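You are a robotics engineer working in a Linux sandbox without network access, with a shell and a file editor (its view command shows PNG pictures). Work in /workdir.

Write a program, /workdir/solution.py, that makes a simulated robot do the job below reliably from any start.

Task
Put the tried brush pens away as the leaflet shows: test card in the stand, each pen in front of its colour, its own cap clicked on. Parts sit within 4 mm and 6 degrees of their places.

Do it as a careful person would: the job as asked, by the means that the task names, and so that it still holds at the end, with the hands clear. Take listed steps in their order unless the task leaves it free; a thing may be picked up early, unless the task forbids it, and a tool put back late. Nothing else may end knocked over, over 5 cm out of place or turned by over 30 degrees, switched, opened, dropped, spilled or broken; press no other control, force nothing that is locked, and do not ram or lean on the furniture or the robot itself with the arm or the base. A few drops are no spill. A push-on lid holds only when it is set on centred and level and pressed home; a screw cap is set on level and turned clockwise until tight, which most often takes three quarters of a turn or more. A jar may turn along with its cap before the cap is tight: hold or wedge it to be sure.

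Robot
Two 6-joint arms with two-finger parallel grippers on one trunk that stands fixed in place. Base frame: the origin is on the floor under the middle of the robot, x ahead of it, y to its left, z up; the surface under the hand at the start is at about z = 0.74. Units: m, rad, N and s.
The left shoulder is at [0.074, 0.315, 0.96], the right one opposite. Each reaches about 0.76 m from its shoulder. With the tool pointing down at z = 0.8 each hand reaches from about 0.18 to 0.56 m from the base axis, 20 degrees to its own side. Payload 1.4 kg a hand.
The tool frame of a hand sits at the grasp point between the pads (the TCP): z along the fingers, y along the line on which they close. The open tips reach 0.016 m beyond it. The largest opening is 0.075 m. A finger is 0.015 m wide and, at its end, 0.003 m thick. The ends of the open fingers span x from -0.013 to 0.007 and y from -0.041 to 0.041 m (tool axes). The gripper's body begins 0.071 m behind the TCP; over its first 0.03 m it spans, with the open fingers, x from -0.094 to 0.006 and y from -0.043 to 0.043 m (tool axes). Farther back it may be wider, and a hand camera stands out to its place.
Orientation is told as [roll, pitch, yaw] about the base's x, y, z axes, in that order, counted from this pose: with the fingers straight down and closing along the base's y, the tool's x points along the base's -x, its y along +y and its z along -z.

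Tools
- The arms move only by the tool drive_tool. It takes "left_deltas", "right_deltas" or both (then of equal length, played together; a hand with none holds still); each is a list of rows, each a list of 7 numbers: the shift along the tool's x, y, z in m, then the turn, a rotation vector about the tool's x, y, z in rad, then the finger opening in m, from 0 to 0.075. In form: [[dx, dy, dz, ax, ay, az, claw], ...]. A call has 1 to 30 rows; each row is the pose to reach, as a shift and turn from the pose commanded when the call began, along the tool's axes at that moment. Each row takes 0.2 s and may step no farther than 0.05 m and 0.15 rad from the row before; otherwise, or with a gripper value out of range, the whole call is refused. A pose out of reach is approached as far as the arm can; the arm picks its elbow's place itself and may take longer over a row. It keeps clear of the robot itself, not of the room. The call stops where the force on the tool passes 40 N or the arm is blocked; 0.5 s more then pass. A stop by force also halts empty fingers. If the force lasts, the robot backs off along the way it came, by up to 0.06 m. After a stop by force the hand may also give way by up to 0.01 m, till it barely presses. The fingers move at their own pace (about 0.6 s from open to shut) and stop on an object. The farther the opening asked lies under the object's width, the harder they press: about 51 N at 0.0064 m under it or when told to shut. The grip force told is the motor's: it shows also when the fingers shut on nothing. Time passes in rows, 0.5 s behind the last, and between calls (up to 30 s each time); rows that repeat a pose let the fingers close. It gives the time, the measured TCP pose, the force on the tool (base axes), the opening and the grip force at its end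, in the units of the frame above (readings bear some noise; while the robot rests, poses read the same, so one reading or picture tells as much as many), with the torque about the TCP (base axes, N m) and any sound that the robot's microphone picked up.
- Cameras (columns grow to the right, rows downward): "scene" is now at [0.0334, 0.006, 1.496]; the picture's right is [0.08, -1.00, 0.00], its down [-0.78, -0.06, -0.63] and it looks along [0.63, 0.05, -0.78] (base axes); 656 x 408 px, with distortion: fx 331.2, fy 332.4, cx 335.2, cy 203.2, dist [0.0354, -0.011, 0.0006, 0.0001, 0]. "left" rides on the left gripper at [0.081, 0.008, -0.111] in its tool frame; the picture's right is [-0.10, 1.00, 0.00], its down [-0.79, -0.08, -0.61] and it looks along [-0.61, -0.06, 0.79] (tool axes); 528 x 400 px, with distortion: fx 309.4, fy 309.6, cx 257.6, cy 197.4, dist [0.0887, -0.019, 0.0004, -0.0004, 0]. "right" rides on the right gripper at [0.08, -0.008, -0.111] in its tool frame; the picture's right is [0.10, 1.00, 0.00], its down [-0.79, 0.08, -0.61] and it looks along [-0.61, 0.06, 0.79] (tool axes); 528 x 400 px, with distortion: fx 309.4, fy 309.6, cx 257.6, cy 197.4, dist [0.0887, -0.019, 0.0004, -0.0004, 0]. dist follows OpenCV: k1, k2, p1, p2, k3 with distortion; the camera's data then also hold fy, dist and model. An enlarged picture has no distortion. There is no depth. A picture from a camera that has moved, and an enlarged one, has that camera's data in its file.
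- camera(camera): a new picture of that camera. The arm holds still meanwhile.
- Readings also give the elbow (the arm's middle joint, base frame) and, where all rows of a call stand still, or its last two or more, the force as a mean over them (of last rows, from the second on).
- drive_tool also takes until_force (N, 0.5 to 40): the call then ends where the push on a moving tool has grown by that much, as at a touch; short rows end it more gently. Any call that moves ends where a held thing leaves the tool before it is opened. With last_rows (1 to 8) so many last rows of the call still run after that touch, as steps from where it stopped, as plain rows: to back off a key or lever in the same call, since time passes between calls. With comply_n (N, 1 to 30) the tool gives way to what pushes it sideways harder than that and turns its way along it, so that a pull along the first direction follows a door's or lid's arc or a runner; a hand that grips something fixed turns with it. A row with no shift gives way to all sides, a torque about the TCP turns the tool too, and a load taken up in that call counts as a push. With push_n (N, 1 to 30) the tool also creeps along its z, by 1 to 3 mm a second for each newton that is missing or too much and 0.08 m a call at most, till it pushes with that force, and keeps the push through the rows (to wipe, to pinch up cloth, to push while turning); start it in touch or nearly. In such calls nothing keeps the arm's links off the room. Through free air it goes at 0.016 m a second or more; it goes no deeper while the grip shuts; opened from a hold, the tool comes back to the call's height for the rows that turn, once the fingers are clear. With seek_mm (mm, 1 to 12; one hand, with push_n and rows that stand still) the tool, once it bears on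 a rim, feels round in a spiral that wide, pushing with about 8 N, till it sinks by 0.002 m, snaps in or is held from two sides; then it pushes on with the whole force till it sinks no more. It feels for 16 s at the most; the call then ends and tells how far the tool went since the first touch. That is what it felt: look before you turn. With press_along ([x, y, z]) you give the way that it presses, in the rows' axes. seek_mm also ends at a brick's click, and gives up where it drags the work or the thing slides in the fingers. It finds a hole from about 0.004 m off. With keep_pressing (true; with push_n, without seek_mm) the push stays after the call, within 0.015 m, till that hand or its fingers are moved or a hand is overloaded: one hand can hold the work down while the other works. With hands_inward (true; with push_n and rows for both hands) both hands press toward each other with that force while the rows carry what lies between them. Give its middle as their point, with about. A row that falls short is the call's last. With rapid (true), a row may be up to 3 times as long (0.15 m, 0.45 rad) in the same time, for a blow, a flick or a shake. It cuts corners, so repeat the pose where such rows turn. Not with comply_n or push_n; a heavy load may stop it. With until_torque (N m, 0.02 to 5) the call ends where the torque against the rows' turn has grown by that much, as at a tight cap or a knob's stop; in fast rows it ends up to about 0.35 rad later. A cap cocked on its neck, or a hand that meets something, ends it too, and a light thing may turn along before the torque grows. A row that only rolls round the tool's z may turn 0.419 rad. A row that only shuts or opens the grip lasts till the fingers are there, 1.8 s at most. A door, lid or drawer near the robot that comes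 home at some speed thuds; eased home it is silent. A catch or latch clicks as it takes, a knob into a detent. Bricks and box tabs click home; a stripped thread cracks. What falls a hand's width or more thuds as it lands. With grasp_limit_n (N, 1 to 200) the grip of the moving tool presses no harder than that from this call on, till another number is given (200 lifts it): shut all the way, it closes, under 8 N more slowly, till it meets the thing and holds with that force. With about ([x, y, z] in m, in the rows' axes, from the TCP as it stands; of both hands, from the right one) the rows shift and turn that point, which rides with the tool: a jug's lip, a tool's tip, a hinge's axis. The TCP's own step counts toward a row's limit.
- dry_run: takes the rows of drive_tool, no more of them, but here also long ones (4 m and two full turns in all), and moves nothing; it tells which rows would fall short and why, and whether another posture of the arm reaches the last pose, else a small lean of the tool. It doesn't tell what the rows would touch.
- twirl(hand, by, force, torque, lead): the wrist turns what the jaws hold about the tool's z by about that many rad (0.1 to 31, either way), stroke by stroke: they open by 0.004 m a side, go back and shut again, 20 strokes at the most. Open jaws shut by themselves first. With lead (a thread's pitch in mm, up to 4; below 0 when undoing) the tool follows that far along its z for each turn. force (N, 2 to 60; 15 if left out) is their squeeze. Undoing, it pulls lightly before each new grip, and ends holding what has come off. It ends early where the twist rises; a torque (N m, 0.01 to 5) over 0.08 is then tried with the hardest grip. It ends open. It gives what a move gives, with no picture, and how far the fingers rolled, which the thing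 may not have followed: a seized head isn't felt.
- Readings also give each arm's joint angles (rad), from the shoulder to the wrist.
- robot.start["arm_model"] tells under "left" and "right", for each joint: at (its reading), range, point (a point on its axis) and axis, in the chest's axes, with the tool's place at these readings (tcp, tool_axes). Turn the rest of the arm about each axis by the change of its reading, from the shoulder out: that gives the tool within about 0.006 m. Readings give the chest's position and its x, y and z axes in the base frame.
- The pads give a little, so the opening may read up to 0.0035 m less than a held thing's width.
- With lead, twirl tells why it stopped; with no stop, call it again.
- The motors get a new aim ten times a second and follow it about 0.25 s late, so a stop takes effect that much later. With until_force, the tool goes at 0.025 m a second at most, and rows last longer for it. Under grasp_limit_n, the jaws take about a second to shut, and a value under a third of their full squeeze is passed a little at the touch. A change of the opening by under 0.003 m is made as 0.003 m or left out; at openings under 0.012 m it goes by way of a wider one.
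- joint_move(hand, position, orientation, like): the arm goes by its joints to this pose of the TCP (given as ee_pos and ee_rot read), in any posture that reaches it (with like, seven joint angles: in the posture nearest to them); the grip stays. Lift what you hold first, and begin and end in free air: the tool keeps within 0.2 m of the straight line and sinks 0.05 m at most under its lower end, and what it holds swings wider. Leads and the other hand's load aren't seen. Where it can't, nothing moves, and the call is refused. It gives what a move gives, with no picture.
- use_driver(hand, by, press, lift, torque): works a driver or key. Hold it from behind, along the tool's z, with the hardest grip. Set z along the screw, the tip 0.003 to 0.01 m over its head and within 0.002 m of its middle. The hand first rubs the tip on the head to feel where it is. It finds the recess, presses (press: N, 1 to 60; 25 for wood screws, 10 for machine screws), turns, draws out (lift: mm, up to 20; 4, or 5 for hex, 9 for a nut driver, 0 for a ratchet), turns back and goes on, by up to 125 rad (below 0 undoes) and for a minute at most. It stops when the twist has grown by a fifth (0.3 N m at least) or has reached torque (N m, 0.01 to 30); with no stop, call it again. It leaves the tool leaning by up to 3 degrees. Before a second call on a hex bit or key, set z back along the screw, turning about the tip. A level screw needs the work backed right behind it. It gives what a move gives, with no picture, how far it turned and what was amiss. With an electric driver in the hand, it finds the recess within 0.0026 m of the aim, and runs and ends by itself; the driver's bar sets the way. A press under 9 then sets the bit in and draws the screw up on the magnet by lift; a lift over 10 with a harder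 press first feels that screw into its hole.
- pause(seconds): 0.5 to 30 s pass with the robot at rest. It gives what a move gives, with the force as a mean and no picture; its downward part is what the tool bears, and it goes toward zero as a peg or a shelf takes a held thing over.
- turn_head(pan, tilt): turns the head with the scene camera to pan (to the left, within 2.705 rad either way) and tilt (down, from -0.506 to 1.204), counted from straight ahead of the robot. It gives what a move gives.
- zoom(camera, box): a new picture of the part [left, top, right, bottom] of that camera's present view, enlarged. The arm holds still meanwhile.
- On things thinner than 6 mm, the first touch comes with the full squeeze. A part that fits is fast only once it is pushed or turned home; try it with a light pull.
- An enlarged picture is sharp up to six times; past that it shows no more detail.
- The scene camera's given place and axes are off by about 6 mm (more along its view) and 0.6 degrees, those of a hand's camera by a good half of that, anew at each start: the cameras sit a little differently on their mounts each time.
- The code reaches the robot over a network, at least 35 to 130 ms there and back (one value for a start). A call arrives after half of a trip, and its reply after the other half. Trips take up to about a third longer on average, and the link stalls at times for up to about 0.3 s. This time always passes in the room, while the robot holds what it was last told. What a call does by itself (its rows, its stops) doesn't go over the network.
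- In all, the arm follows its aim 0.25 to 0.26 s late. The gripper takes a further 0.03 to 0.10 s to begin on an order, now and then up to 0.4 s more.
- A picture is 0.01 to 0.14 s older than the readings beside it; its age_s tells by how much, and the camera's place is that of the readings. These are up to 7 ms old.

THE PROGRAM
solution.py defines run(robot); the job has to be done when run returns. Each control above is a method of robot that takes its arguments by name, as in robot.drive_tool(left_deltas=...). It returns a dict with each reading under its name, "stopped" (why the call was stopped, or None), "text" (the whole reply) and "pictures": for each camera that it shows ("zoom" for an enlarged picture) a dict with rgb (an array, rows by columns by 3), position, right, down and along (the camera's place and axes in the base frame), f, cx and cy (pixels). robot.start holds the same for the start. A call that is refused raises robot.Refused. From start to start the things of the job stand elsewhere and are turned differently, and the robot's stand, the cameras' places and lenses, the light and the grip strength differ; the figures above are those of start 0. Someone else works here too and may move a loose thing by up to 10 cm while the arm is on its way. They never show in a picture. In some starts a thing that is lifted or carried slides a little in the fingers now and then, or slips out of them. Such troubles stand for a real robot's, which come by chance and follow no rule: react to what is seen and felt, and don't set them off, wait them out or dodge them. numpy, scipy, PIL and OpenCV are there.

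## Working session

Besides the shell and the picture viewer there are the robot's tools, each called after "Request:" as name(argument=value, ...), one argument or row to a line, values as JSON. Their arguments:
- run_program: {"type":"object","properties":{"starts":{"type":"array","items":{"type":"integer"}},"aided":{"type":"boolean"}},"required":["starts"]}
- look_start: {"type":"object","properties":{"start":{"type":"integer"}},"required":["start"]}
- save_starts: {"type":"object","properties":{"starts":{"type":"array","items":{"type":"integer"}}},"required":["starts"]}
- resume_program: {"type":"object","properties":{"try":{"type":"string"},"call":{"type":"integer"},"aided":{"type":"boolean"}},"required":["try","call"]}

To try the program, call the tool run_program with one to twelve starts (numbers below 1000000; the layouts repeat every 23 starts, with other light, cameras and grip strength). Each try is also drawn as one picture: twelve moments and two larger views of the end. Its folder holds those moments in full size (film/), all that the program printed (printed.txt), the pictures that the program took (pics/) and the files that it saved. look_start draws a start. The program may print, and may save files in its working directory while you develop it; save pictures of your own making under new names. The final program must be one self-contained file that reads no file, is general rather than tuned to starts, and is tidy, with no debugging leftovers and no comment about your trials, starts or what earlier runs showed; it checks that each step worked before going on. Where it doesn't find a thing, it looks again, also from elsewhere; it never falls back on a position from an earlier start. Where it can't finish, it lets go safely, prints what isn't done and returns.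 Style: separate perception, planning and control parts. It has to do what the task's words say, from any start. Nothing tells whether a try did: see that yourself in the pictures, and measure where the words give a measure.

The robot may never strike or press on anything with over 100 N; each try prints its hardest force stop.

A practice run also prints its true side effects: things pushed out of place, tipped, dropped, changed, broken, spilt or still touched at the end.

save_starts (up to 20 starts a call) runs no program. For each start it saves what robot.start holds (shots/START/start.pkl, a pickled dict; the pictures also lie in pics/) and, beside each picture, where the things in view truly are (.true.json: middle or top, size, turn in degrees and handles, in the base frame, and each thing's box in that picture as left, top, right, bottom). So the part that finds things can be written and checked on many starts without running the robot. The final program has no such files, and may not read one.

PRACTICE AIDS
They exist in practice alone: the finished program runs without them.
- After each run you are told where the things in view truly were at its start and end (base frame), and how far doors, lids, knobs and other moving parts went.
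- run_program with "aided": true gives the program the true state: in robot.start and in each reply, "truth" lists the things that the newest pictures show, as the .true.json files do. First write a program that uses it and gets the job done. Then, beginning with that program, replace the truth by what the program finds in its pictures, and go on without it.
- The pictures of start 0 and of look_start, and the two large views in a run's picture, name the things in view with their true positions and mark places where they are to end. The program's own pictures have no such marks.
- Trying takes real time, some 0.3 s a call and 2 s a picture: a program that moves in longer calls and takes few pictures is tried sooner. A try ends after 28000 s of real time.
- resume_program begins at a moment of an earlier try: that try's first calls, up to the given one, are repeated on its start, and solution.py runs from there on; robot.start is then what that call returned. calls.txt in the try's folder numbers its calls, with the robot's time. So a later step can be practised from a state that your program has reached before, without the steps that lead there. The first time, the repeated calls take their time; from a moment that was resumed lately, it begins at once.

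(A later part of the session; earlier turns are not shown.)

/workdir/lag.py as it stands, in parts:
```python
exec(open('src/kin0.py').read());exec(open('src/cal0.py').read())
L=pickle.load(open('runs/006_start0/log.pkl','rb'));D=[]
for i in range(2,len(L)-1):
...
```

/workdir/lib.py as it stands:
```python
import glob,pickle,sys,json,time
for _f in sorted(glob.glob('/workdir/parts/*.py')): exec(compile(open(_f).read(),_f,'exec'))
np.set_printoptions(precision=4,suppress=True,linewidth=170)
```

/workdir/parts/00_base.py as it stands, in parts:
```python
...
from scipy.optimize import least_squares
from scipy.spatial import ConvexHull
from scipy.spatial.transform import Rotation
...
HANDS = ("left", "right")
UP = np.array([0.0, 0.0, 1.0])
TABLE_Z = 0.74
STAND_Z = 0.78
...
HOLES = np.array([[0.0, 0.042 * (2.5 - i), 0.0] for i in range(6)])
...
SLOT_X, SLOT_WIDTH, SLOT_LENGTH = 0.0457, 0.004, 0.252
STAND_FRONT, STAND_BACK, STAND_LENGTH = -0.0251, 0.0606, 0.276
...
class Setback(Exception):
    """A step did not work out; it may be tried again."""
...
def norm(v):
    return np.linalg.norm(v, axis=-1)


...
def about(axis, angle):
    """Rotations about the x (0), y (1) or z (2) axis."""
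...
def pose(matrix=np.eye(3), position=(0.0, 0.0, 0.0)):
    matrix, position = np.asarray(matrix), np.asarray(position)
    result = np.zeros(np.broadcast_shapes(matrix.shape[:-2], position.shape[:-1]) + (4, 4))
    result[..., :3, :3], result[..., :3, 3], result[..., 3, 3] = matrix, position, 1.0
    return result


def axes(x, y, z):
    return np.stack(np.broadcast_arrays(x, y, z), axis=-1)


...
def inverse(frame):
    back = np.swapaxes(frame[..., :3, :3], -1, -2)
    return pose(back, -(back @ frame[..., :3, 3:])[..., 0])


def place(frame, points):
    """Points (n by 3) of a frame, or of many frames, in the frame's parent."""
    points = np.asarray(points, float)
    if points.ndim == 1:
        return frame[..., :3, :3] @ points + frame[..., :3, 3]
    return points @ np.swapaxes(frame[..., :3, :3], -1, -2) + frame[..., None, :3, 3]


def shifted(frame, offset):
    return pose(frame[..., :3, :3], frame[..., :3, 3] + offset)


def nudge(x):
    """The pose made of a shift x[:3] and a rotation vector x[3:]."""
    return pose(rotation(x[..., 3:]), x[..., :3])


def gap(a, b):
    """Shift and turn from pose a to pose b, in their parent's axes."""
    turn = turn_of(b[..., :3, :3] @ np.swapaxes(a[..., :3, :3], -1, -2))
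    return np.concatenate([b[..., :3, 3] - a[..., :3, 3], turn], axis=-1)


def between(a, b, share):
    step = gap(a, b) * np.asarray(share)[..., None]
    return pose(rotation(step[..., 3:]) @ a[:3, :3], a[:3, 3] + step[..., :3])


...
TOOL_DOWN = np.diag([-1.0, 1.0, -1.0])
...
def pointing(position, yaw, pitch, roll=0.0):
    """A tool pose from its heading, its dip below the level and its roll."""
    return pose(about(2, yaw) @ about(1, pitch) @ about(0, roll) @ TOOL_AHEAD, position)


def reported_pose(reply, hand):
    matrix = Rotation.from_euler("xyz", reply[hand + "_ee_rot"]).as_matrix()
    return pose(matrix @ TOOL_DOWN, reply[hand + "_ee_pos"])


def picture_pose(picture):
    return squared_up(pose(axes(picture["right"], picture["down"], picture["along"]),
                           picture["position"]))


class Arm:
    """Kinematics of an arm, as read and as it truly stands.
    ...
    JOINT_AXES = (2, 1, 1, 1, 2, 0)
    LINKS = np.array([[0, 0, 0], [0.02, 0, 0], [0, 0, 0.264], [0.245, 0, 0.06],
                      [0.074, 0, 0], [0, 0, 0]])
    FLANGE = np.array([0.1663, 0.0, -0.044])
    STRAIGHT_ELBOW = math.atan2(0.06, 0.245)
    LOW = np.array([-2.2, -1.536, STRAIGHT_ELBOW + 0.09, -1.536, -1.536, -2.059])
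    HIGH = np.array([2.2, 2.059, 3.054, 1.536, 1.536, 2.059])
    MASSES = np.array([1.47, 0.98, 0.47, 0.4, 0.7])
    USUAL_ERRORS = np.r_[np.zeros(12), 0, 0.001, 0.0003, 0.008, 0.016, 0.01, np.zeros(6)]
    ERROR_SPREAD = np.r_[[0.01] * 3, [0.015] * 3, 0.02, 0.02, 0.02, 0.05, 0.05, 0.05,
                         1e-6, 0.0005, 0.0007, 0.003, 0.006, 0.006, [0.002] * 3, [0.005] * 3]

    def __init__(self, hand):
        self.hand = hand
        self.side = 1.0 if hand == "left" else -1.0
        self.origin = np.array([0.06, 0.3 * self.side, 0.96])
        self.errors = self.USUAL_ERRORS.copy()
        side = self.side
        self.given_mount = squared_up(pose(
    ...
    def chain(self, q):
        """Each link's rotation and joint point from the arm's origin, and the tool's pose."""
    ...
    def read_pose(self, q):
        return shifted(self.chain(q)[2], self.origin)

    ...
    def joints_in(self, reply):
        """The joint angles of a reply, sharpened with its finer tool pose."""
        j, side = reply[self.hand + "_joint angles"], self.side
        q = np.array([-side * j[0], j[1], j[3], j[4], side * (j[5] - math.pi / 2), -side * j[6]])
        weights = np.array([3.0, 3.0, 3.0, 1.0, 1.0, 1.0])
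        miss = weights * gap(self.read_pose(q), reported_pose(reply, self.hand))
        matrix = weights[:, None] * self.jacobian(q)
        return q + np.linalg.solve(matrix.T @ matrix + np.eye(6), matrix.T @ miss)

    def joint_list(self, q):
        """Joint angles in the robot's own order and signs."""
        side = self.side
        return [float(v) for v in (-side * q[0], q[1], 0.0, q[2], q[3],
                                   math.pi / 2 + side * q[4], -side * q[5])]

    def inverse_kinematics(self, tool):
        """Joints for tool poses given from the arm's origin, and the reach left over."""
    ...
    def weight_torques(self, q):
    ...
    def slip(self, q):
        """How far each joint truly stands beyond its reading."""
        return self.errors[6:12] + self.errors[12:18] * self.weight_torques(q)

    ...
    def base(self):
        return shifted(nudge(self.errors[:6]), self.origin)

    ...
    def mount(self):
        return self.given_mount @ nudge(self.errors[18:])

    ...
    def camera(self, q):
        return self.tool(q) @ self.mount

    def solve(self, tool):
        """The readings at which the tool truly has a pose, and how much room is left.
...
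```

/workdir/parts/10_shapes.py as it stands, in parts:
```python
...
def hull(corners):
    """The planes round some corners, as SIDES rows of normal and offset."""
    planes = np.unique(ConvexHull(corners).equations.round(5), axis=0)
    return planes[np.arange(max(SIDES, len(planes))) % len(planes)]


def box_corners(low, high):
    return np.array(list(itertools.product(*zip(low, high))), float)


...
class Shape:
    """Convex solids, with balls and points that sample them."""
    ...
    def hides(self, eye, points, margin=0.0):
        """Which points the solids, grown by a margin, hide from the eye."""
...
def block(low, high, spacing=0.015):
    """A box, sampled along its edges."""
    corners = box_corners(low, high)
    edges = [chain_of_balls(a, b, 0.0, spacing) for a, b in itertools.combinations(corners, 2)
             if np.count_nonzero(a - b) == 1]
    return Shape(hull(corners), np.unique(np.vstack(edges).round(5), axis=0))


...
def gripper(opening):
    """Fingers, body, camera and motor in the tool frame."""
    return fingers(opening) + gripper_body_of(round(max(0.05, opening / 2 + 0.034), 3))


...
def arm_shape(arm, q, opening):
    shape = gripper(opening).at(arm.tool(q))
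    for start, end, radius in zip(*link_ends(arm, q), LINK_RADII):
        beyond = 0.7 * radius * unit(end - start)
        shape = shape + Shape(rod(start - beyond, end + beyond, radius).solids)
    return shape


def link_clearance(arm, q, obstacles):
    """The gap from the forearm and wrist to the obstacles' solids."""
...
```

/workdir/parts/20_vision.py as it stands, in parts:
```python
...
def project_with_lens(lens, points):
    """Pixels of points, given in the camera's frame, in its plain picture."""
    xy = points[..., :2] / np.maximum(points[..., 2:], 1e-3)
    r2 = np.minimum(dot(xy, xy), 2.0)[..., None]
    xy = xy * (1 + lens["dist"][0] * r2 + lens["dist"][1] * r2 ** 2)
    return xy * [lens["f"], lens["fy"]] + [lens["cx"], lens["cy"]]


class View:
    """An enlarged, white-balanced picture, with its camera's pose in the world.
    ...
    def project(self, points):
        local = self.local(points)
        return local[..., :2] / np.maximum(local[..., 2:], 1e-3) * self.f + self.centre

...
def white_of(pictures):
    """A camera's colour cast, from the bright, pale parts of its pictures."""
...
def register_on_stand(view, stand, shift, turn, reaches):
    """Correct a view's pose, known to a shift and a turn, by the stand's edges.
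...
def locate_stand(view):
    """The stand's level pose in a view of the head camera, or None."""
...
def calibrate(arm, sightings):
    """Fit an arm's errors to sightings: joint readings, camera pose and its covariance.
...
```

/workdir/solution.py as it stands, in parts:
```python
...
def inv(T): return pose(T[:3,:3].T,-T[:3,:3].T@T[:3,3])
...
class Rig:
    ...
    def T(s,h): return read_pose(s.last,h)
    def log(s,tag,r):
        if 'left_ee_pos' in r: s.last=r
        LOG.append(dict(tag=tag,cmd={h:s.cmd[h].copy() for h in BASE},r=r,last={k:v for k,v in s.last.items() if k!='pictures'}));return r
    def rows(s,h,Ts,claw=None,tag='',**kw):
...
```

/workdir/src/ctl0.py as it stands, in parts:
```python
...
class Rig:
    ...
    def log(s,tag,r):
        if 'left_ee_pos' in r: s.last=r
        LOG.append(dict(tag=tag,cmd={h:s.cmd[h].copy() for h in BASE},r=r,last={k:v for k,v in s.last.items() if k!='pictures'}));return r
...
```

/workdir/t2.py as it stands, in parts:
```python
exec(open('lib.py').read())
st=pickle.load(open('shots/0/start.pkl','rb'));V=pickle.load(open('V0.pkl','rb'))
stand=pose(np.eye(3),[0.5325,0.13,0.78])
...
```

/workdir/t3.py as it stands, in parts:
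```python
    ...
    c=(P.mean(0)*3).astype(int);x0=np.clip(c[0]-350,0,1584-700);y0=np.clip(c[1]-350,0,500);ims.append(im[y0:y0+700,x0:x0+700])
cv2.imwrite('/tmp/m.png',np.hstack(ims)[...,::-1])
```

```bash
cd /workdir; cat > parts/30_paths.py <<'E'


# =============================================================================
# Planning
# =============================================================================

FREE_GAP = 0.022
ROOM = (Shape(hull(box_corners([-0.5, -1.5, 0.5], [1.5, 1.5, TABLE_Z])))
        + Shape(hull(box_corners([-0.3, -0.19, 0.6], [0.11, 0.19, 1.8])))
        + Shape(hull(box_corners([-0.5, 0.76, 0.5], [1.5, 1.5, 2.0])))
        + Shape(hull(box_corners([-0.5, -1.5, 0.5], [1.5, -0.76, 2.0]))))


def clearance(arm, q, shape, obstacles, reach=0.03):
    """The gap from an arm, with a shape on its tool, to the obstacles."""
    return np.minimum(shape.clearance(arm.tool(q), obstacles, reach), link_clearance(arm, q, obstacles))


def travel_between(a, b):
    """About how far the gripper's parts move between two tool poses."""
    step = gap(a, b)
    return norm(step[..., :3]) + 0.12 * norm(step[..., 3:])


def joint_distance(a, b):
    return norm((a - b) * [0.45, 0.45, 0.4, 0.24, 0.17, 0.1])


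def find_path(arm, start, goal, shape, obstacles, random):
    """Joint waypoints from start to goal that keep clear, less so near a tight end."""
    ends = arm.tool(np.array([start, goal]))
    end_gaps = clearance(arm, np.array([start, goal]), shape, obstacles)

    def is_clear(q):
        away = travel_between(ends[:, None], arm.tool(q))
        wanted = np.minimum((end_gaps[:, None] + 0.25 * away).min(0), FREE_GAP)
        return clearance(arm, q, shape, obstacles) > wanted - 0.002

    def passes(a, b):
        return is_clear(np.linspace(a, b, 3 + int(joint_distance(a, b) / 0.012))).all()

    if passes(start, goal):
        return [start, goal]
    backed = [shifted(end, up * UP - back * end[:3, 2]) for end in ends
              for up in (0.0, 0.03, 0.07, 0.14) for back in (0.0, 0.04, 0.1) if up + back > 0]
    vias, room = arm.solve(np.array(backed))
    drawn = start + random.random((120, 1)) * (goal - start) + random.normal(0, 0.3, (120, 6))
    drawn = np.clip(drawn - [0, 0.15, 0, 0, 0, 0], Arm.LOW + 0.12, Arm.HIGH - 0.12)
    nodes = np.vstack([vias[room > 0.03], drawn])
    nodes = np.vstack([start, goal, nodes[is_clear(nodes)][:70]])
    lengths, proven = joint_distance(nodes[:, None], nodes) + 0.05, set()
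    for _ in range(400):
        before = dijkstra(lengths, indices=0, return_predecessors=True)[1]
        if before[1] < 0:
            break
        route = [1]
        for _ in nodes:
            if route[0] != 0:
                route.insert(0, before[route[0]])
        for a, b in zip(route, route[1:]):
            if (a, b) not in proven and not passes(nodes[a], nodes[b]):
                lengths[a, b] = lengths[b, a] = np.inf
                break
            proven.add((a, b))
        else:
            return list(nodes[route])
    raise Setback("no clear way for the %s hand" % arm.hand)


def looking_at(arm, target, eyes, rolls, rise):
    """Tool poses that put the hand's camera at the eyes, with the target `rise` rad above
    the picture's middle, where the fingers don't hide it."""
    sight = target - eyes
    yaw, dip = np.arctan2(sight[:, 1], sight[:, 0]), np.arctan2(-sight[:, 2], norm(sight[:, :2]))
    level = about(2, yaw) @ about(1, dip) @ about(0, rolls) @ axes([0, 1, 0], [0, 0, 1], [1, 0, 0])
    return pose(level @ about(0, -rise), eyes) @ inverse(arm.mount)


def viewpoints(arm, lens, points, shape, obstacles, random, distances, least_gap, count=1500):
    """Joints at which the hand's camera sees all the points, clear of the obstacles."""
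    target = points.mean(0)
    bearing = math.atan2(*(arm.origin - target)[1::-1]) + random.uniform(-1.4, 1.4, count)
    height = random.uniform(0.5, 1.5, count)
    toward = np.c_[np.cos(bearing) * np.cos(height), np.sin(bearing) * np.cos(height), np.sin(height)]
    eyes = target + toward * random.uniform(*distances, (count, 1))
    tools = looking_at(arm, target, eyes, random.uniform(-2.2, 2.2, count), random.uniform(0.05, 0.4, count))
    q, room = arm.solve(tools)
    q, tools = q[room > 0.12], tools[room > 0.12]
    pixels = project_with_lens(lens, place(inverse(tools @ arm.mount), points))
    size = np.array(lens["rgb"].shape[1::-1])
    inside = ((pixels > 25) & (pixels < size - 25)).all((1, 2))
    q, local = q[inside], place(inverse(tools[inside]), points)
    hidden = shape.hides(arm.mount[:3, 3], local.reshape(-1, 3), 0.004).reshape(local.shape[:2])
    q = q[~hidden.any(1)]
    return q[clearance(arm, q, shape, obstacles, least_gap + 0.005) > least_gap]


def most_telling(arm, taken, options, stand):
    """The option whose sighting of the stand adds most to those taken about the arm's errors."""
    q, kept = np.vstack([np.reshape(taken, (-1, 6)), options]), arm.errors
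    stands = inverse(arm.camera(q)) @ stand
    slopes = []
    for step in np.diag(Arm.ERROR_SPREAD) * 0.01:
        arm.errors = kept + step
        slopes.append(gap(stand, arm.camera(q) @ stands) / 0.01)
    arm.errors = kept
    slopes = np.stack(slopes, -1) / np.array([0.0006] * 3 + [0.003] * 3)[:, None]
    known, new = slopes[:len(taken)].reshape(-1, len(kept)), slopes[len(taken):]
    unknown = np.linalg.inv(np.eye(len(kept)) + known.T @ known)
    return int(np.argmax(np.linalg.slogdet(np.eye(6) + new @ unknown @ np.swapaxes(new, 1, 2))[1]))
E
cat > parts/40_control.py <<'E'


# =============================================================================
# Control
# =============================================================================

ROW_TIME, ROW_SHIFT, ROW_TURN, CALL_ROWS = 0.2, 0.046, 0.14, 30
WIDE_OPEN = 0.075
WRIST_LEAD = np.array([0.0, 0.0, 0.0, 0.15, 0.15, 0.15])


def timed_rows(arm, waypoints, speed):
    """Joints every ROW_TIME along some waypoints, easing in and out; the slower wrist leads."""
    waypoints = np.asarray(waypoints)
    dense = np.vstack([np.linspace(a, b, 8, endpoint=False) for a, b in zip(waypoints, waypoints[1:])]
                      + [waypoints[-1]])
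    tools = arm.read_pose(dense)
    steps = gap(tools[:-1], tools[1:])
    way = np.r_[0, np.cumsum(np.maximum(norm(steps[:, :3]), norm(steps[:, 3:]) / 3) + 1e-9)]
    ramp = min(0.7, max(0.2, way[-1] / speed))
    duration = max(way[-1] / speed + ramp, 2 * ramp)
    clock = np.linspace(0, duration, 100)
    done = np.cumsum(np.minimum(np.minimum(clock, duration - clock) / ramp, 1.0))
    times = np.arange(1, math.ceil(duration / ROW_TIME) + 1) * ROW_TIME
    return np.stack([np.interp(np.interp(times + lead, clock, done / done[-1] * way[-1]), way, dense[:, i])
                     for i, lead in enumerate(WRIST_LEAD)], 1)


class Hand:
    """One arm with its gripper: what it reads, what it was told and where it should be."""

    def __init__(self, rig, name):
        self.rig, self.name, self.arm = rig, name, Arm(name)
        self.read(rig.robot.start)
        self.command, self.goal = self.joints, self.joints
        self.command_known = False
        self.opening = WIDE_OPEN
        self.heading = np.zeros(6)
        self.lags = [[band] * 3 for band in (0.003, 0.004, 0.003, 0.010, 0.010, 0.010)]
        self.load = None

    def read(self, reply):
        self.joints = self.arm.joints_in(reply)
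        self.width = reply[self.name + "_width"]
        self.force = np.array(reply[self.name + "_ft_force"])

    @property
    def tool(self):
        return self.arm.tool(self.joints)

    @property
    def dead_band(self):
        """How far each joint stops short of its command, as lately seen."""
        return np.array([np.median(lags[-15:]) for lags in self.lags])

    def send(self, rows, **options):
        """Command rows of joints; tells why the robot stopped, or None."""
        steps = gap(*(self.arm.read_pose(q) for q in (np.vstack([self.command, rows[:-1]]), rows)))
        counts = np.ceil(np.maximum(norm(steps[:, :3]) / ROW_SHIFT, norm(steps[:, 3:]) / ROW_TURN) + 1e-9)
        rows = np.vstack([np.linspace(a, b, int(count) + 1)[1:]
                          for a, b, count in zip([self.command, *rows], rows, counts)])
        first = 0
        for _ in rows:
            some = rows[first:first + CALL_ROWS]
            if not len(some):
                break
            deltas = gap(np.eye(4), inverse(self.arm.read_pose(self.command)) @ self.arm.read_pose(some))
            deltas = deltas[np.maximum.accumulate(norm(deltas[:, 3:])) < 2.6]
            table = [[*map(float, delta), float(self.opening)] for delta in deltas]
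            reply = self.rig.call("drive_tool", **{self.name + "_deltas": table}, **options)
            first += len(deltas)
            self.command = rows[first - 1]
            if reply["stopped"] or "push_n" in options or "fell short" in reply["text"]:
                self.command, self.goal, self.command_known = self.joints, self.joints, False
                return reply["stopped"]
        return None

    def anchor(self):
        """Make the command known again, by a joint move on the spot."""
        tool = self.arm.read_pose(self.goal)
        self.rig.call("joint_move", hand=self.name, position=tool[:3, 3].tolist(),
                      orientation=Rotation.from_matrix(tool[:3, :3] @ TOOL_DOWN).as_euler("xyz").tolist(),
                      like=self.arm.joint_list(self.goal))
        self.command, self.command_known = self.goal, True

    def follow(self, legs, speed, rest=4, **options):
        """Go along legs of joint waypoints, leading each joint by its dead band."""
        wanted = np.vstack([timed_rows(self.arm, leg, speed) for leg in legs])
        rows, band, last = [], self.dead_band, self.goal.copy()
        for q in wanted:
            moving = abs(q - last) > 0.0007
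            self.heading = np.where(moving, np.sign(q - last), self.heading)
            last = np.where(moving, q, last)
            rows.append(q + self.heading * band)
        far = abs(wanted[-1] - legs[-1][0]) > 0.05
        self.goal = wanted[-1]
        stopped = self.send(np.array(rows + rows[-1:] * rest), **options)
        if stopped is None and rest >= 4:
            for i in np.flatnonzero(far):
                self.lags[i].append(np.clip((self.command - self.joints)[i] * self.heading[i], 0, 0.02))
        return stopped

    def line(self, tool):
        """Joint waypoints of the straight way from where the tool should be to a pose."""
        start = self.arm.tool(self.goal)
        shares = np.linspace(0, 1, 3 + int(travel_between(start, tool) / 0.01))
        q, room = self.arm.solve(between(start, tool, shares))
        if room[1:].min() < min(room[0], 0.0) - 0.02:
            raise Setback("out of the %s hand's reach" % self.name)
        return np.vstack([self.goal, q[1:]])

    def glide(self, tool, speed=0.06, rest=4, **options):
        return self.follow([self.line(tool)], speed, rest, **options)

    def set_opening(self, opening, **options):
        self.opening = opening
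        return self.send(np.array([self.command] * 2), **options)


class Rig:
    """The robot's two hands and three cameras."""

    def __init__(self, robot):
        self.robot = robot
        self.hands = {name: Hand(self, name) for name in HANDS}
        self.lenses = robot.start["pictures"]
        self.whites = {name: white_of([picture]) for name, picture in self.lenses.items()}
        self.head = picture_pose(self.lenses["scene"])
        self.head_error = np.eye(4)
        self.reply = robot.start

    def call(self, control, **arguments):
        try:
            self.reply = getattr(self.robot, control)(**arguments)
        except self.robot.Refused as refusal:
            raise Setback("%s was refused: %s" % (control, refusal))
        for hand in self.hands.values():
            if hand.name + "_joint angles" in self.reply:
                hand.read(self.reply)
        return self.reply

    def other(self, hand):
        return self.hands["left" if hand.name == "right" else "right"]

    def camera_pose(self, camera):
        if camera == "scene":
            return self.head @ self.head_error
        return self.hands[camera].arm.camera(self.hands[camera].joints)

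    def look(self, camera, points, margin=0.01):
        """A view of some points with a margin round them, as large as the camera gives it."""
        lens = self.lenses[camera]
        size = np.array(lens["rgb"].shape[1::-1])
        local = place(inverse(self.camera_pose(camera)), points)
        pixels = project_with_lens(lens, local)
        spare = margin * lens["f"] / max(local[:, 2].min(), 0.05)
        low, high = np.clip(pixels.min(0) - spare, 0, size), np.clip(pixels.max(0) + spare, 0, size)
        half = np.maximum((high - low) / 2, size / 12)
        middle = np.clip((low + high) / 2, half, size - half)
        box = [int(round(v)) for v in (*(middle - half), *(middle + half))]
        picture = self.call("zoom", camera=camera, box=box)["pictures"]["zoom"]
        screen = Shape()
        for hand in self.hands.values():
            shape = gripper(hand.width).at(hand.tool)
            screen += shape if hand.name == camera else arm_shape(hand.arm, hand.joints, hand.width)
        return View(picture, self.camera_pose(camera), self.whites[camera], screen)
E
sed -i 's/^from scipy.spatial import ConvexHull/from scipy.sparse.csgraph import dijkstra\nfrom scipy.spatial import ConvexHull/' parts/00_base.py
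cat > parts/50_setup.py <<'E'


# =============================================================================
# The job
# =============================================================================

STAND_CORNERS = box_corners([STAND_FRONT, -STAND_LENGTH / 2, 0], [STAND_BACK, STAND_LENGTH / 2, 0])[::2]


class Workplace:
    """The robot at its table: what stands where, and moving about between it."""

    def __init__(self, robot):
        self.rig = Rig(robot)
        self.random = np.random.default_rng(1)
        self.stand = None
        self.furniture = block([0.25, -0.7, TABLE_Z], [1.0, 0.7, 0.87], 1.0)

    def obstacles(self, hand):
        other = self.rig.other(hand)
        return ROOM + self.furniture + arm_shape(other.arm, other.joints, other.width)

    def carried(self, hand):
        return gripper(max(hand.width, hand.opening))

    def travel(self, hand, goal, rest=4):
        """Take a hand through free air to some joints."""
        if not hand.command_known:
            hand.anchor()
        route = find_path(hand.arm, hand.goal, goal, self.carried(hand), self.obstacles(hand), self.random)
        stopped = hand.follow(list(zip(route, route[1:])), 0.2, rest)
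        if stopped:
            raise Setback("the %s hand was stopped on its way: %s" % (hand.name, stopped))

    def park(self, hand):
        side = hand.arm.side
        self.travel(hand, hand.arm.solve(pointing([0.2, 0.52 * side, 1.0], 0.9 * side, math.pi / 2))[0], rest=0)

    def find_stand(self):
        rig = self.rig
        stand = locate_stand(rig.look("scene", box_corners([0.42, -0.3, STAND_Z], [0.78, 0.4, STAND_Z])))
        if stand is None:
            raise Setback("the stand is not in sight")
        view = rig.look("scene", place(stand, STAND_CORNERS), 0.02)
        register_on_stand(view, stand, 0.006, 0.01, (0.004, 0.003, 0.002))
        rig.head_error = inverse(rig.head) @ view.frame
        self.stand = stand
        self.furniture += block([0.1, -0.3, -0.04], [0.4, 0.3, 0.24], 0.03).at(stand)

    def calibrate_hand(self, hand):
        """Learn how an arm truly stands from its camera's sightings of the stand."""
        rig, arm = self.rig, hand.arm
        corners = place(self.stand, STAND_CORNERS)
        outline = np.vstack([corners, place(self.stand, HOLES), place(self.stand, HOLES + [SLOT_X, 0, 0])])
        sightings = []
        for _ in range(16):
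            options = viewpoints(arm, rig.lenses[hand.name], outline, self.carried(hand), self.obstacles(hand),
                                 self.random, (0.2, 0.42), 0.025 if len(sightings) > 1 else 0.045, 4000)
            if not len(options):
                continue
            self.travel(hand, options[most_telling(arm, [s[0] for s in sightings], options, self.stand)], rest=6)
            view = rig.look(hand.name, corners, 0.015 if len(sightings) > 1 else 0.05)
            sighting = sight_stand(view, self.stand)
            if sighting is not None:
                sightings.append((hand.joints, *sighting))
                misses = calibrate(arm, sightings)
                print(hand.name, len(options), misses.round(1), (hand.goal - hand.joints).round(4))
                if len(sightings) >= 8:
                    return
        raise Setback("the %s camera does not find the stand" % hand.name)
E
cat > src/dev.py <<'E'


# ---- development only
import faulthandler, pickle, time, traceback, os
faulthandler.dump_traceback_later(WATCH, exit=True)
np.set_printoptions(precision=4, suppress=True, linewidth=170)
LOG = dict(views=[], calls=[], n=0)
_call, _look = Rig.call, Rig.look
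def call(self, control, **kw):
    LOG['n'] += 1
    r = _call(self, control, **kw)
    LOG['calls'].append(dict(n=LOG['n'], control=control, kw=kw, r={k: v for k, v in r.items() if k != 'pictures'}))
    if 'pictures' in r and 'zoom' in r['pictures']: LOG['pic'] = {k: v for k, v in r['pictures']['zoom'].items() if k != 'rgb'}
    return r
def look(self, camera, points, margin=0.01):
    v = _look(self, camera, points, margin)
    LOG['views'].append(dict(n=LOG['n'], camera=camera, pic=LOG['pic'], frame=v.frame, white=self.whites[camera], screen=(v.screen.solids, v.screen.balls), tag=LOG.get('tag'),
                             joints={h.name: h.joints for h in self.hands.values()}, widths={h.name: h.width for h in self.hands.values()},
                             errors={h.name: h.arm.errors for h in self.hands.values()}, truth=self.reply.get('truth')))
    v.n = LOG['n']
    return v
Rig.call, Rig.look = call, look
def dump(): pickle.dump(LOG, open('log.pkl', 'wb'))
def save_state(job, name):
    robot = job.rig.robot; job.rig.robot = None
    pickle.dump((job, LOG['n']), open('state_%s.pkl' % name, 'wb')); job.rig.robot = robot
    print('state', name, 'at call', LOG['n'])
def load_state(robot, path):
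    job, LOG['n'] = pickle.load(open(path, 'rb')); job.rig.robot = robot
    return job
import sys, types
_m = types.ModuleType(__name__); _m.__dict__.update(globals()); sys.modules.setdefault(__name__, _m)
E
cat > build.sh <<'E'
#!/bin/bash
# build.sh [experiment.py] [watchdog seconds]: dev build; build.sh final: the plain program
cd /workdir
if [ "$1" = final ]; then cat parts/*.py > solution.py; else
{ cat parts/*.py; sed "s/WATCH/${2:-1500}/" src/dev.py; [ -n "$1" ] && cat $1; } > solution.py; fi
python3 -m py_compile solution.py
E
chmod +x build.sh
cat > e4.py <<'E'
def run(robot):
    job = Workplace(robot); rig = job.rig; t = time.time()
    try:
        for hand in rig.hands.values(): job.park(hand)
        job.find_stand(); print(job.stand[:3, 3], time.time() - t)
        for hand in rig.hands.values():
            job.calibrate_hand(hand); job.park(hand); print((hand.arm.errors * 1e3).round(1), hand.dead_band, time.time() - t)
        save_state(job, 'cal')
    finally: dump()
E
./build.sh e4.py 400; cat > sim.py <<'E'
"""Offline kinematic stand-in: checks for exceptions and timing only."""
exec(open('lib.py').read())
st=pickle.load(open('shots/0/start.pkl','rb'))
class R:
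    start=st;Refused=RuntimeError
    def __init__(s): s.T={h:reported_pose(st,h) for h in HANDS};s.n=0;s.rows=0
    def rep(s):
        d=dict(st,stopped=None,text='');s.n+=1
        for h in HANDS:
            a=Arm(h);q=a.inverse_kinematics(shifted(s.T[h],-a.origin))[0];d[h+'_joint angles']=a.joint_list(q);d[h+'_ee_pos']=s.T[h][:3,3];d[h+'_ee_rot']=Rotation.from_matrix(s.T[h][:3,:3]@TOOL_DOWN).as_euler('xyz')
        return d
    def drive_tool(s,**k):
        for h in HANDS:
            if h+'_deltas' in k:
                D=np.array(k[h+'_deltas']);P=nudge(np.vstack([np.zeros(6),D[:,:6]]));g=gap(P[:-1],P[1:]);assert len(D)<=30 and norm(g[:,:3]).max()<=0.05 and norm(g[:,3:]).max()<=0.15,g;s.T[h]=s.T[h]@P[-1];s.rows+=len(D)
        return s.rep()
    def joint_move(s,hand,position,orientation,like): s.T[hand]=pose(Rotation.from_euler('xyz',orientation).as_matrix()@TOOL_DOWN,position);return s.rep()
    def zoom(s,camera,box): return dict(s.rep(),pictures={'zoom':st['pictures'][camera]})
r=R();job=Workplace(r);t=time.time()
for hand in job.rig.hands.values(): job.park(hand)
job.find_stand();print(job.stand[:3,3],time.time()-t)
sight_stand=lambda v,s:(v.frame,np.eye(6)*1e-6)
for hand in job.rig.hands.values(): job.calibrate_hand(hand);job.park(hand);print(time.time()-t,r.n,r.rows)
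E
timeout 200 python3 sim.py
```

```text
[0.5272 0.1328 0.78  ] 0.22224903106689453
left 7 [0.] [ 0.003 -0.004  0.003  0.01   0.01   0.01 ]
left 7 [0. 0.] [ 0.003  0.004 -0.003  0.01  -0.01  -0.01 ]
left 11 [0. 0. 0.] [ 0.003 -0.004  0.003 -0.01  -0.01   0.01 ]
left 17 [0. 0. 0. 0.] [-0.0015  0.002  -0.0015 -0.005   0.005  -0.01  ]
left 19 [0. 0. 0. 0. 0.] [ 0.     0.002  0.     0.005 -0.     0.005]
left 13 [0. 0. 0. 0. 0. 0.] [ 0. -0.  0. -0. -0.  0.]
left 16 [0. 0. 0. 0. 0. 0. 0.] [ 0. -0.  0. -0.  0.  0.]
left 11 [0. 0. 0. 0. 0. 0. 0. 0.] [ 0.  0. -0.  0.  0.  0.]
1.0925395488739014 24 242
right 4 [0.] [-0.003 -0.004  0.003  0.01   0.01  -0.01 ]
right 2 [0. 0.] [ 0.003  0.004 -0.003  0.01  -0.01   0.01 ]
right 5 [0. 0. 0.] [ 0.003  0.004 -0.003  0.01  -0.01   0.01 ]
right 9 [0. 0. 0. 0.] [ 0.003   0.002  -0.0015  0.005  -0.01   -0.005 ]
right 6 [0. 0. 0. 0. 0.] [-0.0015  0.002  -0.      0.005   0.005   0.    ]
right 5 [0. 0. 0. 0. 0. 0.] [ 0. -0.  0. -0.  0. -0.]
right 3 [0. 0. 0. 0. 0. 0. 0.] [ 0. -0.  0.  0. -0.  0.]
right 16 [0. 0. 0. 0. 0. 0. 0. 0.] [ 0.  0. -0.  0.  0.  0.]
1.554567813873291 42 474
```

```bash
cd /workdir; cat > t4.py <<'E'
exec(open('sim.py').read().split('sight_stand=')[0])
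src=open('parts/30_paths.py').read()
f=src[src.index('def viewpoints'):src.index('def most_telling')]
f=f.replace("    pixels = project","    print('reach',len(q),end=' ');pixels = project").replace("    hidden = shape","    print('inside',len(q),end=' ');hidden = shape").replace("    return q[clear","    print('unhidden',len(q),end=' ');return q[clear")
exec(f)
corners = place(job.stand, STAND_CORNERS);outline = np.vstack([corners, place(job.stand, HOLES), place(job.stand, HOLES + [SLOT_X, 0, 0])])
for hand in job.rig.hands.values():
    t=time.time();o=viewpoints(hand.arm,job.rig.lenses[hand.name],outline,job.carried(hand),job.obstacles(hand),job.random,(0.2,0.5),0.025,40000);print(len(o),time.time()-t)
    print(o.min(0),o.max(0),o.std(0));c=hand.arm.camera(o);print(np.percentile(norm(c[:,:3,3]-job.stand[:3,3]),[0,25,50,75,100]))
E
timeout 100 python3 t4.py
```

```text
[0.5272 0.1328 0.78  ] 0.1860966682434082
reach 13306 inside 2971 unhidden 640 370 0.32215356826782227
[-0.871  -1.0506  0.8448 -0.1921 -1.1496 -1.9194] [0.6777 0.7905 2.9097 1.4065 0.7244 1.9371] [0.2524 0.3458 0.4114 0.3089 0.3054 1.0502]
[0.2773 0.3955 0.4409 0.4686 0.4931]
reach 6748 inside 2144 unhidden 678 196 0.26656126976013184
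[-0.0091 -0.1379  0.4959 -0.3052 -0.5593 -1.9363] [1.0357 0.9818 2.5058 1.4073 1.2046 1.9144] [0.1993 0.2368 0.4407 0.3523 0.3367 1.024 ]
[0.2988 0.4004 0.444  0.4693 0.4953]
```

```bash
cd /workdir; python3 - <<'E'
p='/workdir/parts/50_setup.py';s=open(p).read()
s=s.replace("""        outline = np.vstack([corners, place(self.stand, HOLES), place(self.stand, HOLES + [SLOT_X, 0, 0])])
""","""        outline = place(self.stand, np.vstack([HOLES, HOLES[1:5] + [SLOT_X, 0, 0]]))
""").replace("(0.2, 0.42), 0.025 if len(sightings) > 1 else 0.045, 4000)","(0.2, 0.4), 0.025 if len(sightings) > 1 else 0.045, 30000)")
open(p,'w').write(s)
p='/workdir/parts/30_paths.py';s=open(p).read()
s=s.replace("random.uniform(0.05, 0.4, count)","random.uniform(0.0, 0.45, count)")
open(p,'w').write(s)
E
timeout 200 python3 sim.py | cut -c1-40 | awk '{print $1,$2}' | tr '\n' ';'; ./build.sh e4.py 400
```

```text
[0.5272 0.1328;left 263;left 286;left 762;left 749;left 734;left 771;left 831;left 807;2.4368982315063477 26;right 82;right 84;right 285;right 302;right 316;right 302;right 294;right 295;4.749744653701782 48;
```

Request:
run_program(
  starts=[0],
  aided=true,
)

```text
start 0: the program crashed; ended at 143 s after 50 calls; force stops 0; side effects: none; picture: runs/008_start0/film.png
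truly, at the start (base frame, m): pen test card middle [0.577, -0.154, 0.808], turned -85.0 degrees; red brush pen middle [0.553, 0.522, 0.76], turned -92.0 degrees; orange brush pen middle [0.547, 0.363, 0.76], turned -92.0 degrees; yellow brush pen middle [0.55, 0.443, 0.76], turned -92.0 degrees; green brush pen middle [0.554, 0.562, 0.76], turned -92.0 degrees; blue brush pen middle [0.548, 0.403, 0.76], turned -92.0 degrees; purple brush pen middle [0.551, 0.482, 0.76], turned -92.0 degrees; red pen cap middle [0.358, -0.084, 0.77], turned -128.0 degrees; orange pen cap middle [0.424, -0.062, 0.755], turned 123.0 degrees; yellow pen cap middle [0.389, -0.045, 0.77], turned -128.0 degrees; green pen cap middle [0.398, -0.115, 0.77], turned -128.0 degrees; blue pen cap middle [0.42, -0.005, 0.77], turned -128.0 degrees; purple pen cap middle [0.459, -0.036, 0.77], turned -128.0 degrees; notched pen rest middle [0.533, 0.463, 0.749], turned -92.0 degrees; wooden peg board middle [0.409, -0.06, 0.75], turned -128.0 degrees
truly, at the end (base frame, m): pen test card middle [0.577, -0.154, 0.808], turned -85.0 degrees; red brush pen middle [0.553, 0.522, 0.76], turned -92.0 degrees; orange brush pen middle [0.547, 0.363, 0.76], turned -92.0 degrees; yellow brush pen middle [0.55, 0.443, 0.76], turned -92.0 degrees; green brush pen middle [0.554, 0.562, 0.76], turned -92.0 degrees; blue brush pen middle [0.548, 0.403, 0.76], turned -92.0 degrees; purple brush pen middle [0.551, 0.482, 0.76], turned -92.0 degrees; red pen cap middle [0.358, -0.084, 0.77], turned -128.0 degrees; orange pen cap middle [0.424, -0.062, 0.755], turned 123.0 degrees; yellow pen cap middle [0.389, -0.045, 0.77], turned -128.0 degrees; green pen cap middle [0.398, -0.115, 0.77], turned -128.0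 degrees; blue pen cap middle [0.42, -0.005, 0.77], turned -128.0 degrees; purple pen cap middle [0.459, -0.036, 0.77], turned -128.0 degrees; notched pen rest middle [0.533, 0.463, 0.749], turned -92.0 degrees
[0.5264 0.132  0.78  ] 5.373546600341797
left 259 [0.1] [ 0.0027  0.0001  0.0011  0.0043 -0.0041 -0.0014]
left 242 [0.2 0.2] [-0.0007  0.0057 -0.0041  0.0018  0.0033 -0.002 ]
left 607 [0.6 0.3 0.7] [-0.002  -0.0032  0.0072 -0.0112 -0.0021 -0.0007]
left 647 [0.4 0.5 1.1 0.8] [ 0.0014  0.0019 -0.0063  0.0112 -0.0024 -0.0015]
left 651 [0.6 0.5 1.5 0.9 0.6] [ 0.0018 -0.0016  0.0013  0.0013 -0.0031  0.0036]
left 666 [0.7 0.5 1.4 1.  0.6 0.3] [-0.0023  0.0005 -0.0021  0.0014 -0.0004  0.0008]
left 708 [0.7 0.8 1.6 1.4 0.5 0.4 1. ] [-0.     -0.0042  0.0074 -0.0064  0.0007  0.0012]
left 691 [0.6 0.9 1.7 1.2 0.5 0.4 1.  0.6] [ 0.0017  0.0013  0.0043 -0.0043 -0.0053  0.0017]
[-19.3   6.7   1.5   6.4  -9.2   2.4   4.2  -9.4   0.1 -60.6 -28.8 -58.    0.    1.    0.4   8.4   9.4  12.1  -1.5  -0.9   0.6  -1.    5.4   4.9] [0.0011 0.0038 0.003  0.008  0.0092 0.01  ] 48.18700289726257
right 80 [0.] [-0.0033 -0.0046  0.0131 -0.0019  0.0032 -0.0053]
right 80 [0.3 0.3] [-0.0022 -0.0098  0.004  -0.0152 -0.003  -0.0034]
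right 277 [0.5 0.5 0.2] [-0.0003 -0.0025  0.0042 -0.0062  0.0043  0.0002]
right 316 [0.7 0.6 1.3 0.7] [ 0.0017 -0.001  -0.0023  0.0025 -0.0007 -0.0006]
right 331 [0.7 0.5 1.7 1.1 1.1] [-0.002  -0.006   0.0119 -0.0143  0.0017  0.0025]
right 307 [0.8 0.6 1.8 1.1 1.1 0.6] [-0.0009 -0.0032 -0.0025  0.0043 -0.0006  0.0035]
right 305 [0.8 0.7 1.8 1.1 1.1 0.5 0.8] [-0.0032 -0.004   0.0103  0.0083  0.0011 -0.004 ]
right 296 [0.9 0.8 1.6 1.  1.3 0.5 0.8 0.7] [ 0.0013  0.0012 -0.0049  0.004   0.002  -0.0023]
[ -3.3   7.1  -3.2  -5.4 -10.6   0.9   1.6  -8.9   0.6  19.4 -26.9 -14.8  -0.    0.7   0.3   7.5   5.6  12.3  -0.3  -1.   -0.2   5.9   2.3   1.9] [0.0025 0.0034 0.0018 0.0075 0.0131 0.0099] 86.61100506782532
Traceback (most recent call last):
  File "solution.py", line 1127, in run
    save_state(job, 'cal')
    ~~~~~~~~~~^^^^^^^^^^^^
  File "solution.py", line 1113, in save_state
    pickle.dump((job, LOG['n']), open('state_%s.pkl' % name, 'wb')); job.rig.robot = robot
    ~~~~~~~~~~~^^^^^^^^^^^^^^^^^^^^^^^^^^^^^^^^^^^^^^^^^^^^^^^^^^^^
_pickle.PicklingError: Can't pickle <class '<run_path>.Workplace'>: import of module '<run_path>' failed
```

```bash
cd /workdir; python3 - <<'E'
p='/workdir/src/dev.py';s=open(p).read()
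a=s.index('def save_state')
s=s[:a]+'''class _P(pickle.Pickler):
    def persistent_id(self, o):
        if isinstance(o, type) and globals().get(o.__name__) is o and o.__module__ == __name__: return o.__name__
        for k in ('PEN', 'CAP', 'CARD'):
            if o is globals().get(k, self): return k
class _U(pickle.Unpickler):
    def persistent_load(self, k): return globals()[k]
def save_state(job, name):
    robot = job.rig.robot; job.rig.robot = None
    with open('state_%s.pkl' % name, 'wb') as f: _P(f).dump((job, LOG['n']))
    job.rig.robot = robot
    print('state', name, 'at call', LOG['n'])
def load_state(robot, path):
    job, LOG['n'] = _U(open(path, 'rb')).load(); job.rig.robot = robot
    return job
'''
s=s.replace("    r = _call(self, control, **kw)\n","    t = time.time(); r = _call(self, control, **kw)\n").replace("control=control, kw=kw,","control=control, kw=kw, real=time.time() - t, tag=LOG.get('tag'),")
open(p,'w').write(s)
E
cat > t5.py <<'E'
exec(open('lib.py').read())
V=pickle.load(open('V0.pkl','rb'))
for h in HANDS:
    arm=Arm(h);E=[e for e in V if e['h']==h];Q=np.array([e['q'] for e in E]);C=np.array([e['C'] for e in E]);lag=np.array([e['lag'] for e in E]);T=arm.weight_torques(Q)
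    for name,extra in (('plain',None),('back.03',np.tanh(T/0.03)),('back.1',np.tanh(T/0.1)),('back.3',np.tanh(T/0.3)),('lagsign',np.sign(lag)),('sin',np.sin(Q)),('cos',np.cos(Q))):
        def res(x):
            arm.errors=Arm.USUAL_ERRORS+x[:24]*Arm.ERROR_SPREAD*3
            q=Q+arm.slip(Q)+(0 if extra is None else extra*x[24:]*0.01)
            cam=arm.base@arm.chain(q)[2]@arm.mount
            return np.r_[(gap(C,cam)/([0.0005]*3+[0.0015]*3)).ravel(),x]
        r=least_squares(res,np.zeros(30));m=res(r.x)[:-30].reshape(-1,6)*([0.5]*3+[1.5]*3)
        print(h,name,round(r.cost),m.std(0).round(2),(arm.errors[12:18]*1e3).round(1),(r.x[24:]*10).round(1))
    print(T.min(0),T.max(0))
E
timeout 250 python3 t5.py
```

```text
left plain 168 [0.73 0.75 0.64 1.19 1.27 2.59] [ 0.   1.3 -0.8  8.1 23.3 36.2] [0. 0. 0. 0. 0. 0.]
left back.03 163 [0.73 0.75 0.64 1.26 1.24 2.47] [ 0.   1.3 -0.9  8.1 16.4 10.2] [-0.  -0.2  0.4 -0.3  1.8  1.4]
left back.1 162 [0.72 0.75 0.64 1.27 1.28 2.44] [-0.   1.3 -0.8  8.2  9.9 10.7] [-0.  -0.2  0.4 -1.2  3.6  3.4]
left back.3 164 [0.72 0.75 0.64 1.18 1.28 2.51] [-0.   1.3 -0.8  8.2 -0.2 17.1] [-0.  -0.2  0.4 -0.2  9.2  7.3]
left lagsign 156 [0.72 0.76 0.62 1.08 1.34 2.34] [ 0.   1.2 -0.5  7.7 21.  17.6] [ 0.  -0.1  0.2 -0.   0.1 -1.4]
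left sin 163 [0.75 0.73 0.65 1.15 1.32 2.47] [ 0.   1.   0.1  6.3 10.6 13.2] [-2.3  1.8  0.3 -1.8 -7.4 -1.4]
left cos 163 [0.71 0.76 0.6  1.16 1.23 2.61] [-0.   0.9 -0.7  5.7 21.4 37.4] [ 1.9 -6.1  1.6  4.7 -0.4 -0.1]
[ 0.      1.7279  5.1453  0.118  -0.3611 -0.052 ] [ 0.     12.4538  5.9668  1.2606  0.3216  0.0484]
right plain 90 [0.42 0.43 0.43 1.34 1.54 1.95] [ 0.   0.6  0.2  8.4 19.4 25.9] [0. 0. 0. 0. 0. 0.]
right back.03 85 [0.42 0.45 0.44 1.24 1.41 1.9 ] [-0.   0.6  0.1  8.7 14.3 14.2] [ 0.   0.4 -0.1  0.   1.6  0.7]
right back.1 85 [0.42 0.46 0.43 1.25 1.43 1.85] [-0.   0.6  0.1  8.7 11.5 11.1] [-0.   0.4 -0.1  0.   2.5  2.1]
right back.3 85 [0.42 0.45 0.43 1.27 1.46 1.85] [-0.   0.6  0.1  8.8  0.9 14.7] [-0.   0.4 -0.1 -0.8  7.8  4.7]
right lagsign 78 [0.41 0.42 0.43 1.26 1.22 1.84] [-0.   0.7  0.3  7.6 18.5 11.5] [-0.1 -0.5 -0.2 -0.6 -0.3 -1.1]
right sin 80 [0.42 0.43 0.39 1.25 1.5  1.7 ] [ 0.   0.8  0.7  5.6 -2.6  0.7] [-0.3 -2.1  3.  -2.7 -9.9 -1.8]
right cos 85 [0.41 0.44 0.4  1.26 1.53 1.88] [-0.   0.7  0.1  6.6 16.5 30.9] [-3.3  5.   0.   2.3  1.8 -0.4]
[ 0.      2.2368  5.2268  0.4241 -0.4218 -0.0487] [ 0.     12.6562  6.1503  1.1756  0.4448  0.0527]
```

```bash
cd /workdir; python3 - <<'E'
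p='/workdir/parts/00_base.py';s=open(p).read()
s=s.replace("0, 0.001, 0.0003, 0.008, 0.016, 0.01, np.zeros(6)]","0, 0.001, 0.0003, 0.0085, 0.0095, 0.009, np.zeros(6)]")
s=s.replace("1e-6, 0.0005, 0.0007, 0.003, 0.006, 0.006,","1e-6, 0.0004, 0.0006, 0.002, 0.003, 0.002,")
s=s.replace("""    ERROR_SPREAD =""","""    PLAY = np.array([0.0, 0.0, 0.0, 0.0025, 0.0025, 0.0025])
    ERROR_SPREAD =""")
s=s.replace("""        return self.errors[6:12] + self.errors[12:18] * self.weight_torques(q)""","""        torques = self.weight_torques(q)
        return self.errors[6:12] + self.errors[12:18] * torques + self.PLAY * np.tanh(torques / 0.1)""")
open(p,'w').write(s)
E
cat >> lib.py <<'E'
from PIL import Image
def load_log(run):
    d=glob.glob('/workdir/runs/%s*'%run)[0];L=pickle.load(open(d+'/log.pkl','rb'));L['dir']=d;return L
def view_of(L,e):
    import os
    f=L['dir']+'/pics/%03d_zoom.png'%e['n']
    if not os.path.exists(f): f=L['dir']+'/pics/%03d_zoom.png'%(e['n']-L.get('base',0))
    v=View(dict(e['pic'],rgb=np.array(Image.open(f).convert('RGB'))),e['frame'],e['white'],Shape(*e['screen']));v.n=e['n'];v.camera=e['camera'];return v
def show(views,marks=None,out='/tmp/m.png',cols=3,scale=0.8):
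    ims=[]
    for k,v in enumerate(views):
        im=np.ascontiguousarray((v.rgb*235).clip(0,255).astype('u1'))
        if marks:
            for P,c in marks(k,v):
                for p in v.project(np.reshape(P,(-1,3))):
                    if abs(p).max()<5000: cv2.circle(im,tuple((p*8).round().astype(int)),9,c,-1,cv2.LINE_AA,3)
        cv2.putText(im,str(getattr(v,'n',k)),(3,16),0,0.55,(255,0,255),1);ims.append(cv2.resize(im,None,fx=scale,fy=scale,interpolation=cv2.INTER_AREA))
    h=max(i.shape[0] for i in ims);w=max(i.shape[1] for i in ims);M=np.zeros((h*((len(ims)+cols-1)//cols),w*min(cols,len(ims)),3),'u1')
    for k,i in enumerate(ims): M[k//cols*h:k//cols*h+i.shape[0],k%cols*w:k%cols*w+i.shape[1]]=i
    cv2.imwrite(out,M[...,::-1])
E
cat > t6.py <<'E'
exec(open('lib.py').read())
L=load_log('008');print(L['calls'][3]['r']['text']);print(open(L['dir']+'/calls.txt').read()[:700])
vs=[view_of(L,e) for e in L['views']];stand=locate_stand(vs[0])
for h in HANDS:
    arm=Arm(h);S=[]
    for e,v in zip(L['views'],vs):
        if e['camera']==h: S.append((e['joints'][h],*sight_stand(v,stand)))
    print(calibrate(arm,S).round(1));print((arm.errors*1e3).round(1))
    print(np.array([gap(stand,arm.camera(q)@inverse(f)@stand) for q,f,c in S])*1e3)
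show(vs[1:4]+vs[6:9]+vs[12:15],lambda k,v:[(place(stand,STAND_EDGES[0]),(0,255,0))],scale=0.7)
E
timeout 100 python3 t6.py
```

```text
time: 7.2
left_ee_pos: [0.2002, 0.5193, 1.0016]
left_ee_rot: [-0.002, 0.002, 0.902]
left_ft_force: [-1.2, -1.7, -1.0]
left_torque: [0.02, 0.01, -0.01]
left_width: 0.0749
left_finger_force: 0.0
left_joint angles: [-0.988, 0.126, 0.0, 1.606, 1.412, 1.569, -0.087]
left_elbow: [0.0889, 0.3441, 1.222]
right_ee_pos: [0.2004, -0.5213, 1.0017]
right_ee_rot: [-0.003, -0.014, -0.9]
right_ft_force: [-1.5, 2.3, -0.7]
right_torque: [-0.01, 0.01, 0.03]
right_width: 0.0749
right_finger_force: 0.2
right_joint angles: [-0.99, 0.119, 0.0, 1.613, 1.396, 1.573, -0.089]
right_elbow: [0.088, -0.343, 1.2219]
right joints allow a turn about the tool's z of: [2.269, -2.094]
chest position: [-0.0001, -0.0, 0.96]
chest axes: [[1.0, 0.0, 0.0], [0.0, 1.0, 0.0], [0.0, 0.0, 1.0]]
head pan, tilt: [0.077, 0.894]
1 0.8 s joint_move
2 3.6 s drive_tool
3 4.4 s joint_move
4 7.2 s drive_tool
5 7.3 s zoom
6 7.6 s zoom
7 13.2 s drive_tool
8 13.3 s zoom
9 19.9 s drive_tool
10 20.0 s zoom
11 25.4 s drive_tool
12 28.6 s drive_tool
13 28.7 s zoom
14 35.2 s drive_tool
15 39.0 s drive_tool
16 39.1 s zoom
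17 44.5 s drive_tool
18 47.1 s drive_tool
19 47.2 s zoom
20 54.2 s drive_tool
21 55.4 s drive_tool
22 55.5 s zoom
23 60.8 s drive_tool
24 64.2 s drive_tool
25 64.3 s zoom
26 70.8 s drive_tool
27 70.9 s zoom
28 76.1 s drive_tool
29 78.1 s drive_tool
30 84.9 s drive_tool
31 86.7 s drive_tool
32 86.8 s zoom
33 92.1 s drive_tool
34 96.1 s drive_tool
35 96.2 s zoom
36 100.9 s drive_tool
37 101.0 s zoom
38 106.4 s driTraceback (most recent call last):
  File "/workdir/t6.py", line 3, in <module>
    vs=[view_of(L,e) for e in L['views']];stand=locate_stand(vs[0])
        ~~~~~~~^^^^^
  File "<string>", line 11, in view_of
    fp = builtins.open(filename, "rb")
FileNotFoundError: [Errno 2] No such file or directory: '/workdir/runs/008_start0/pics/005_zoom.png'
```

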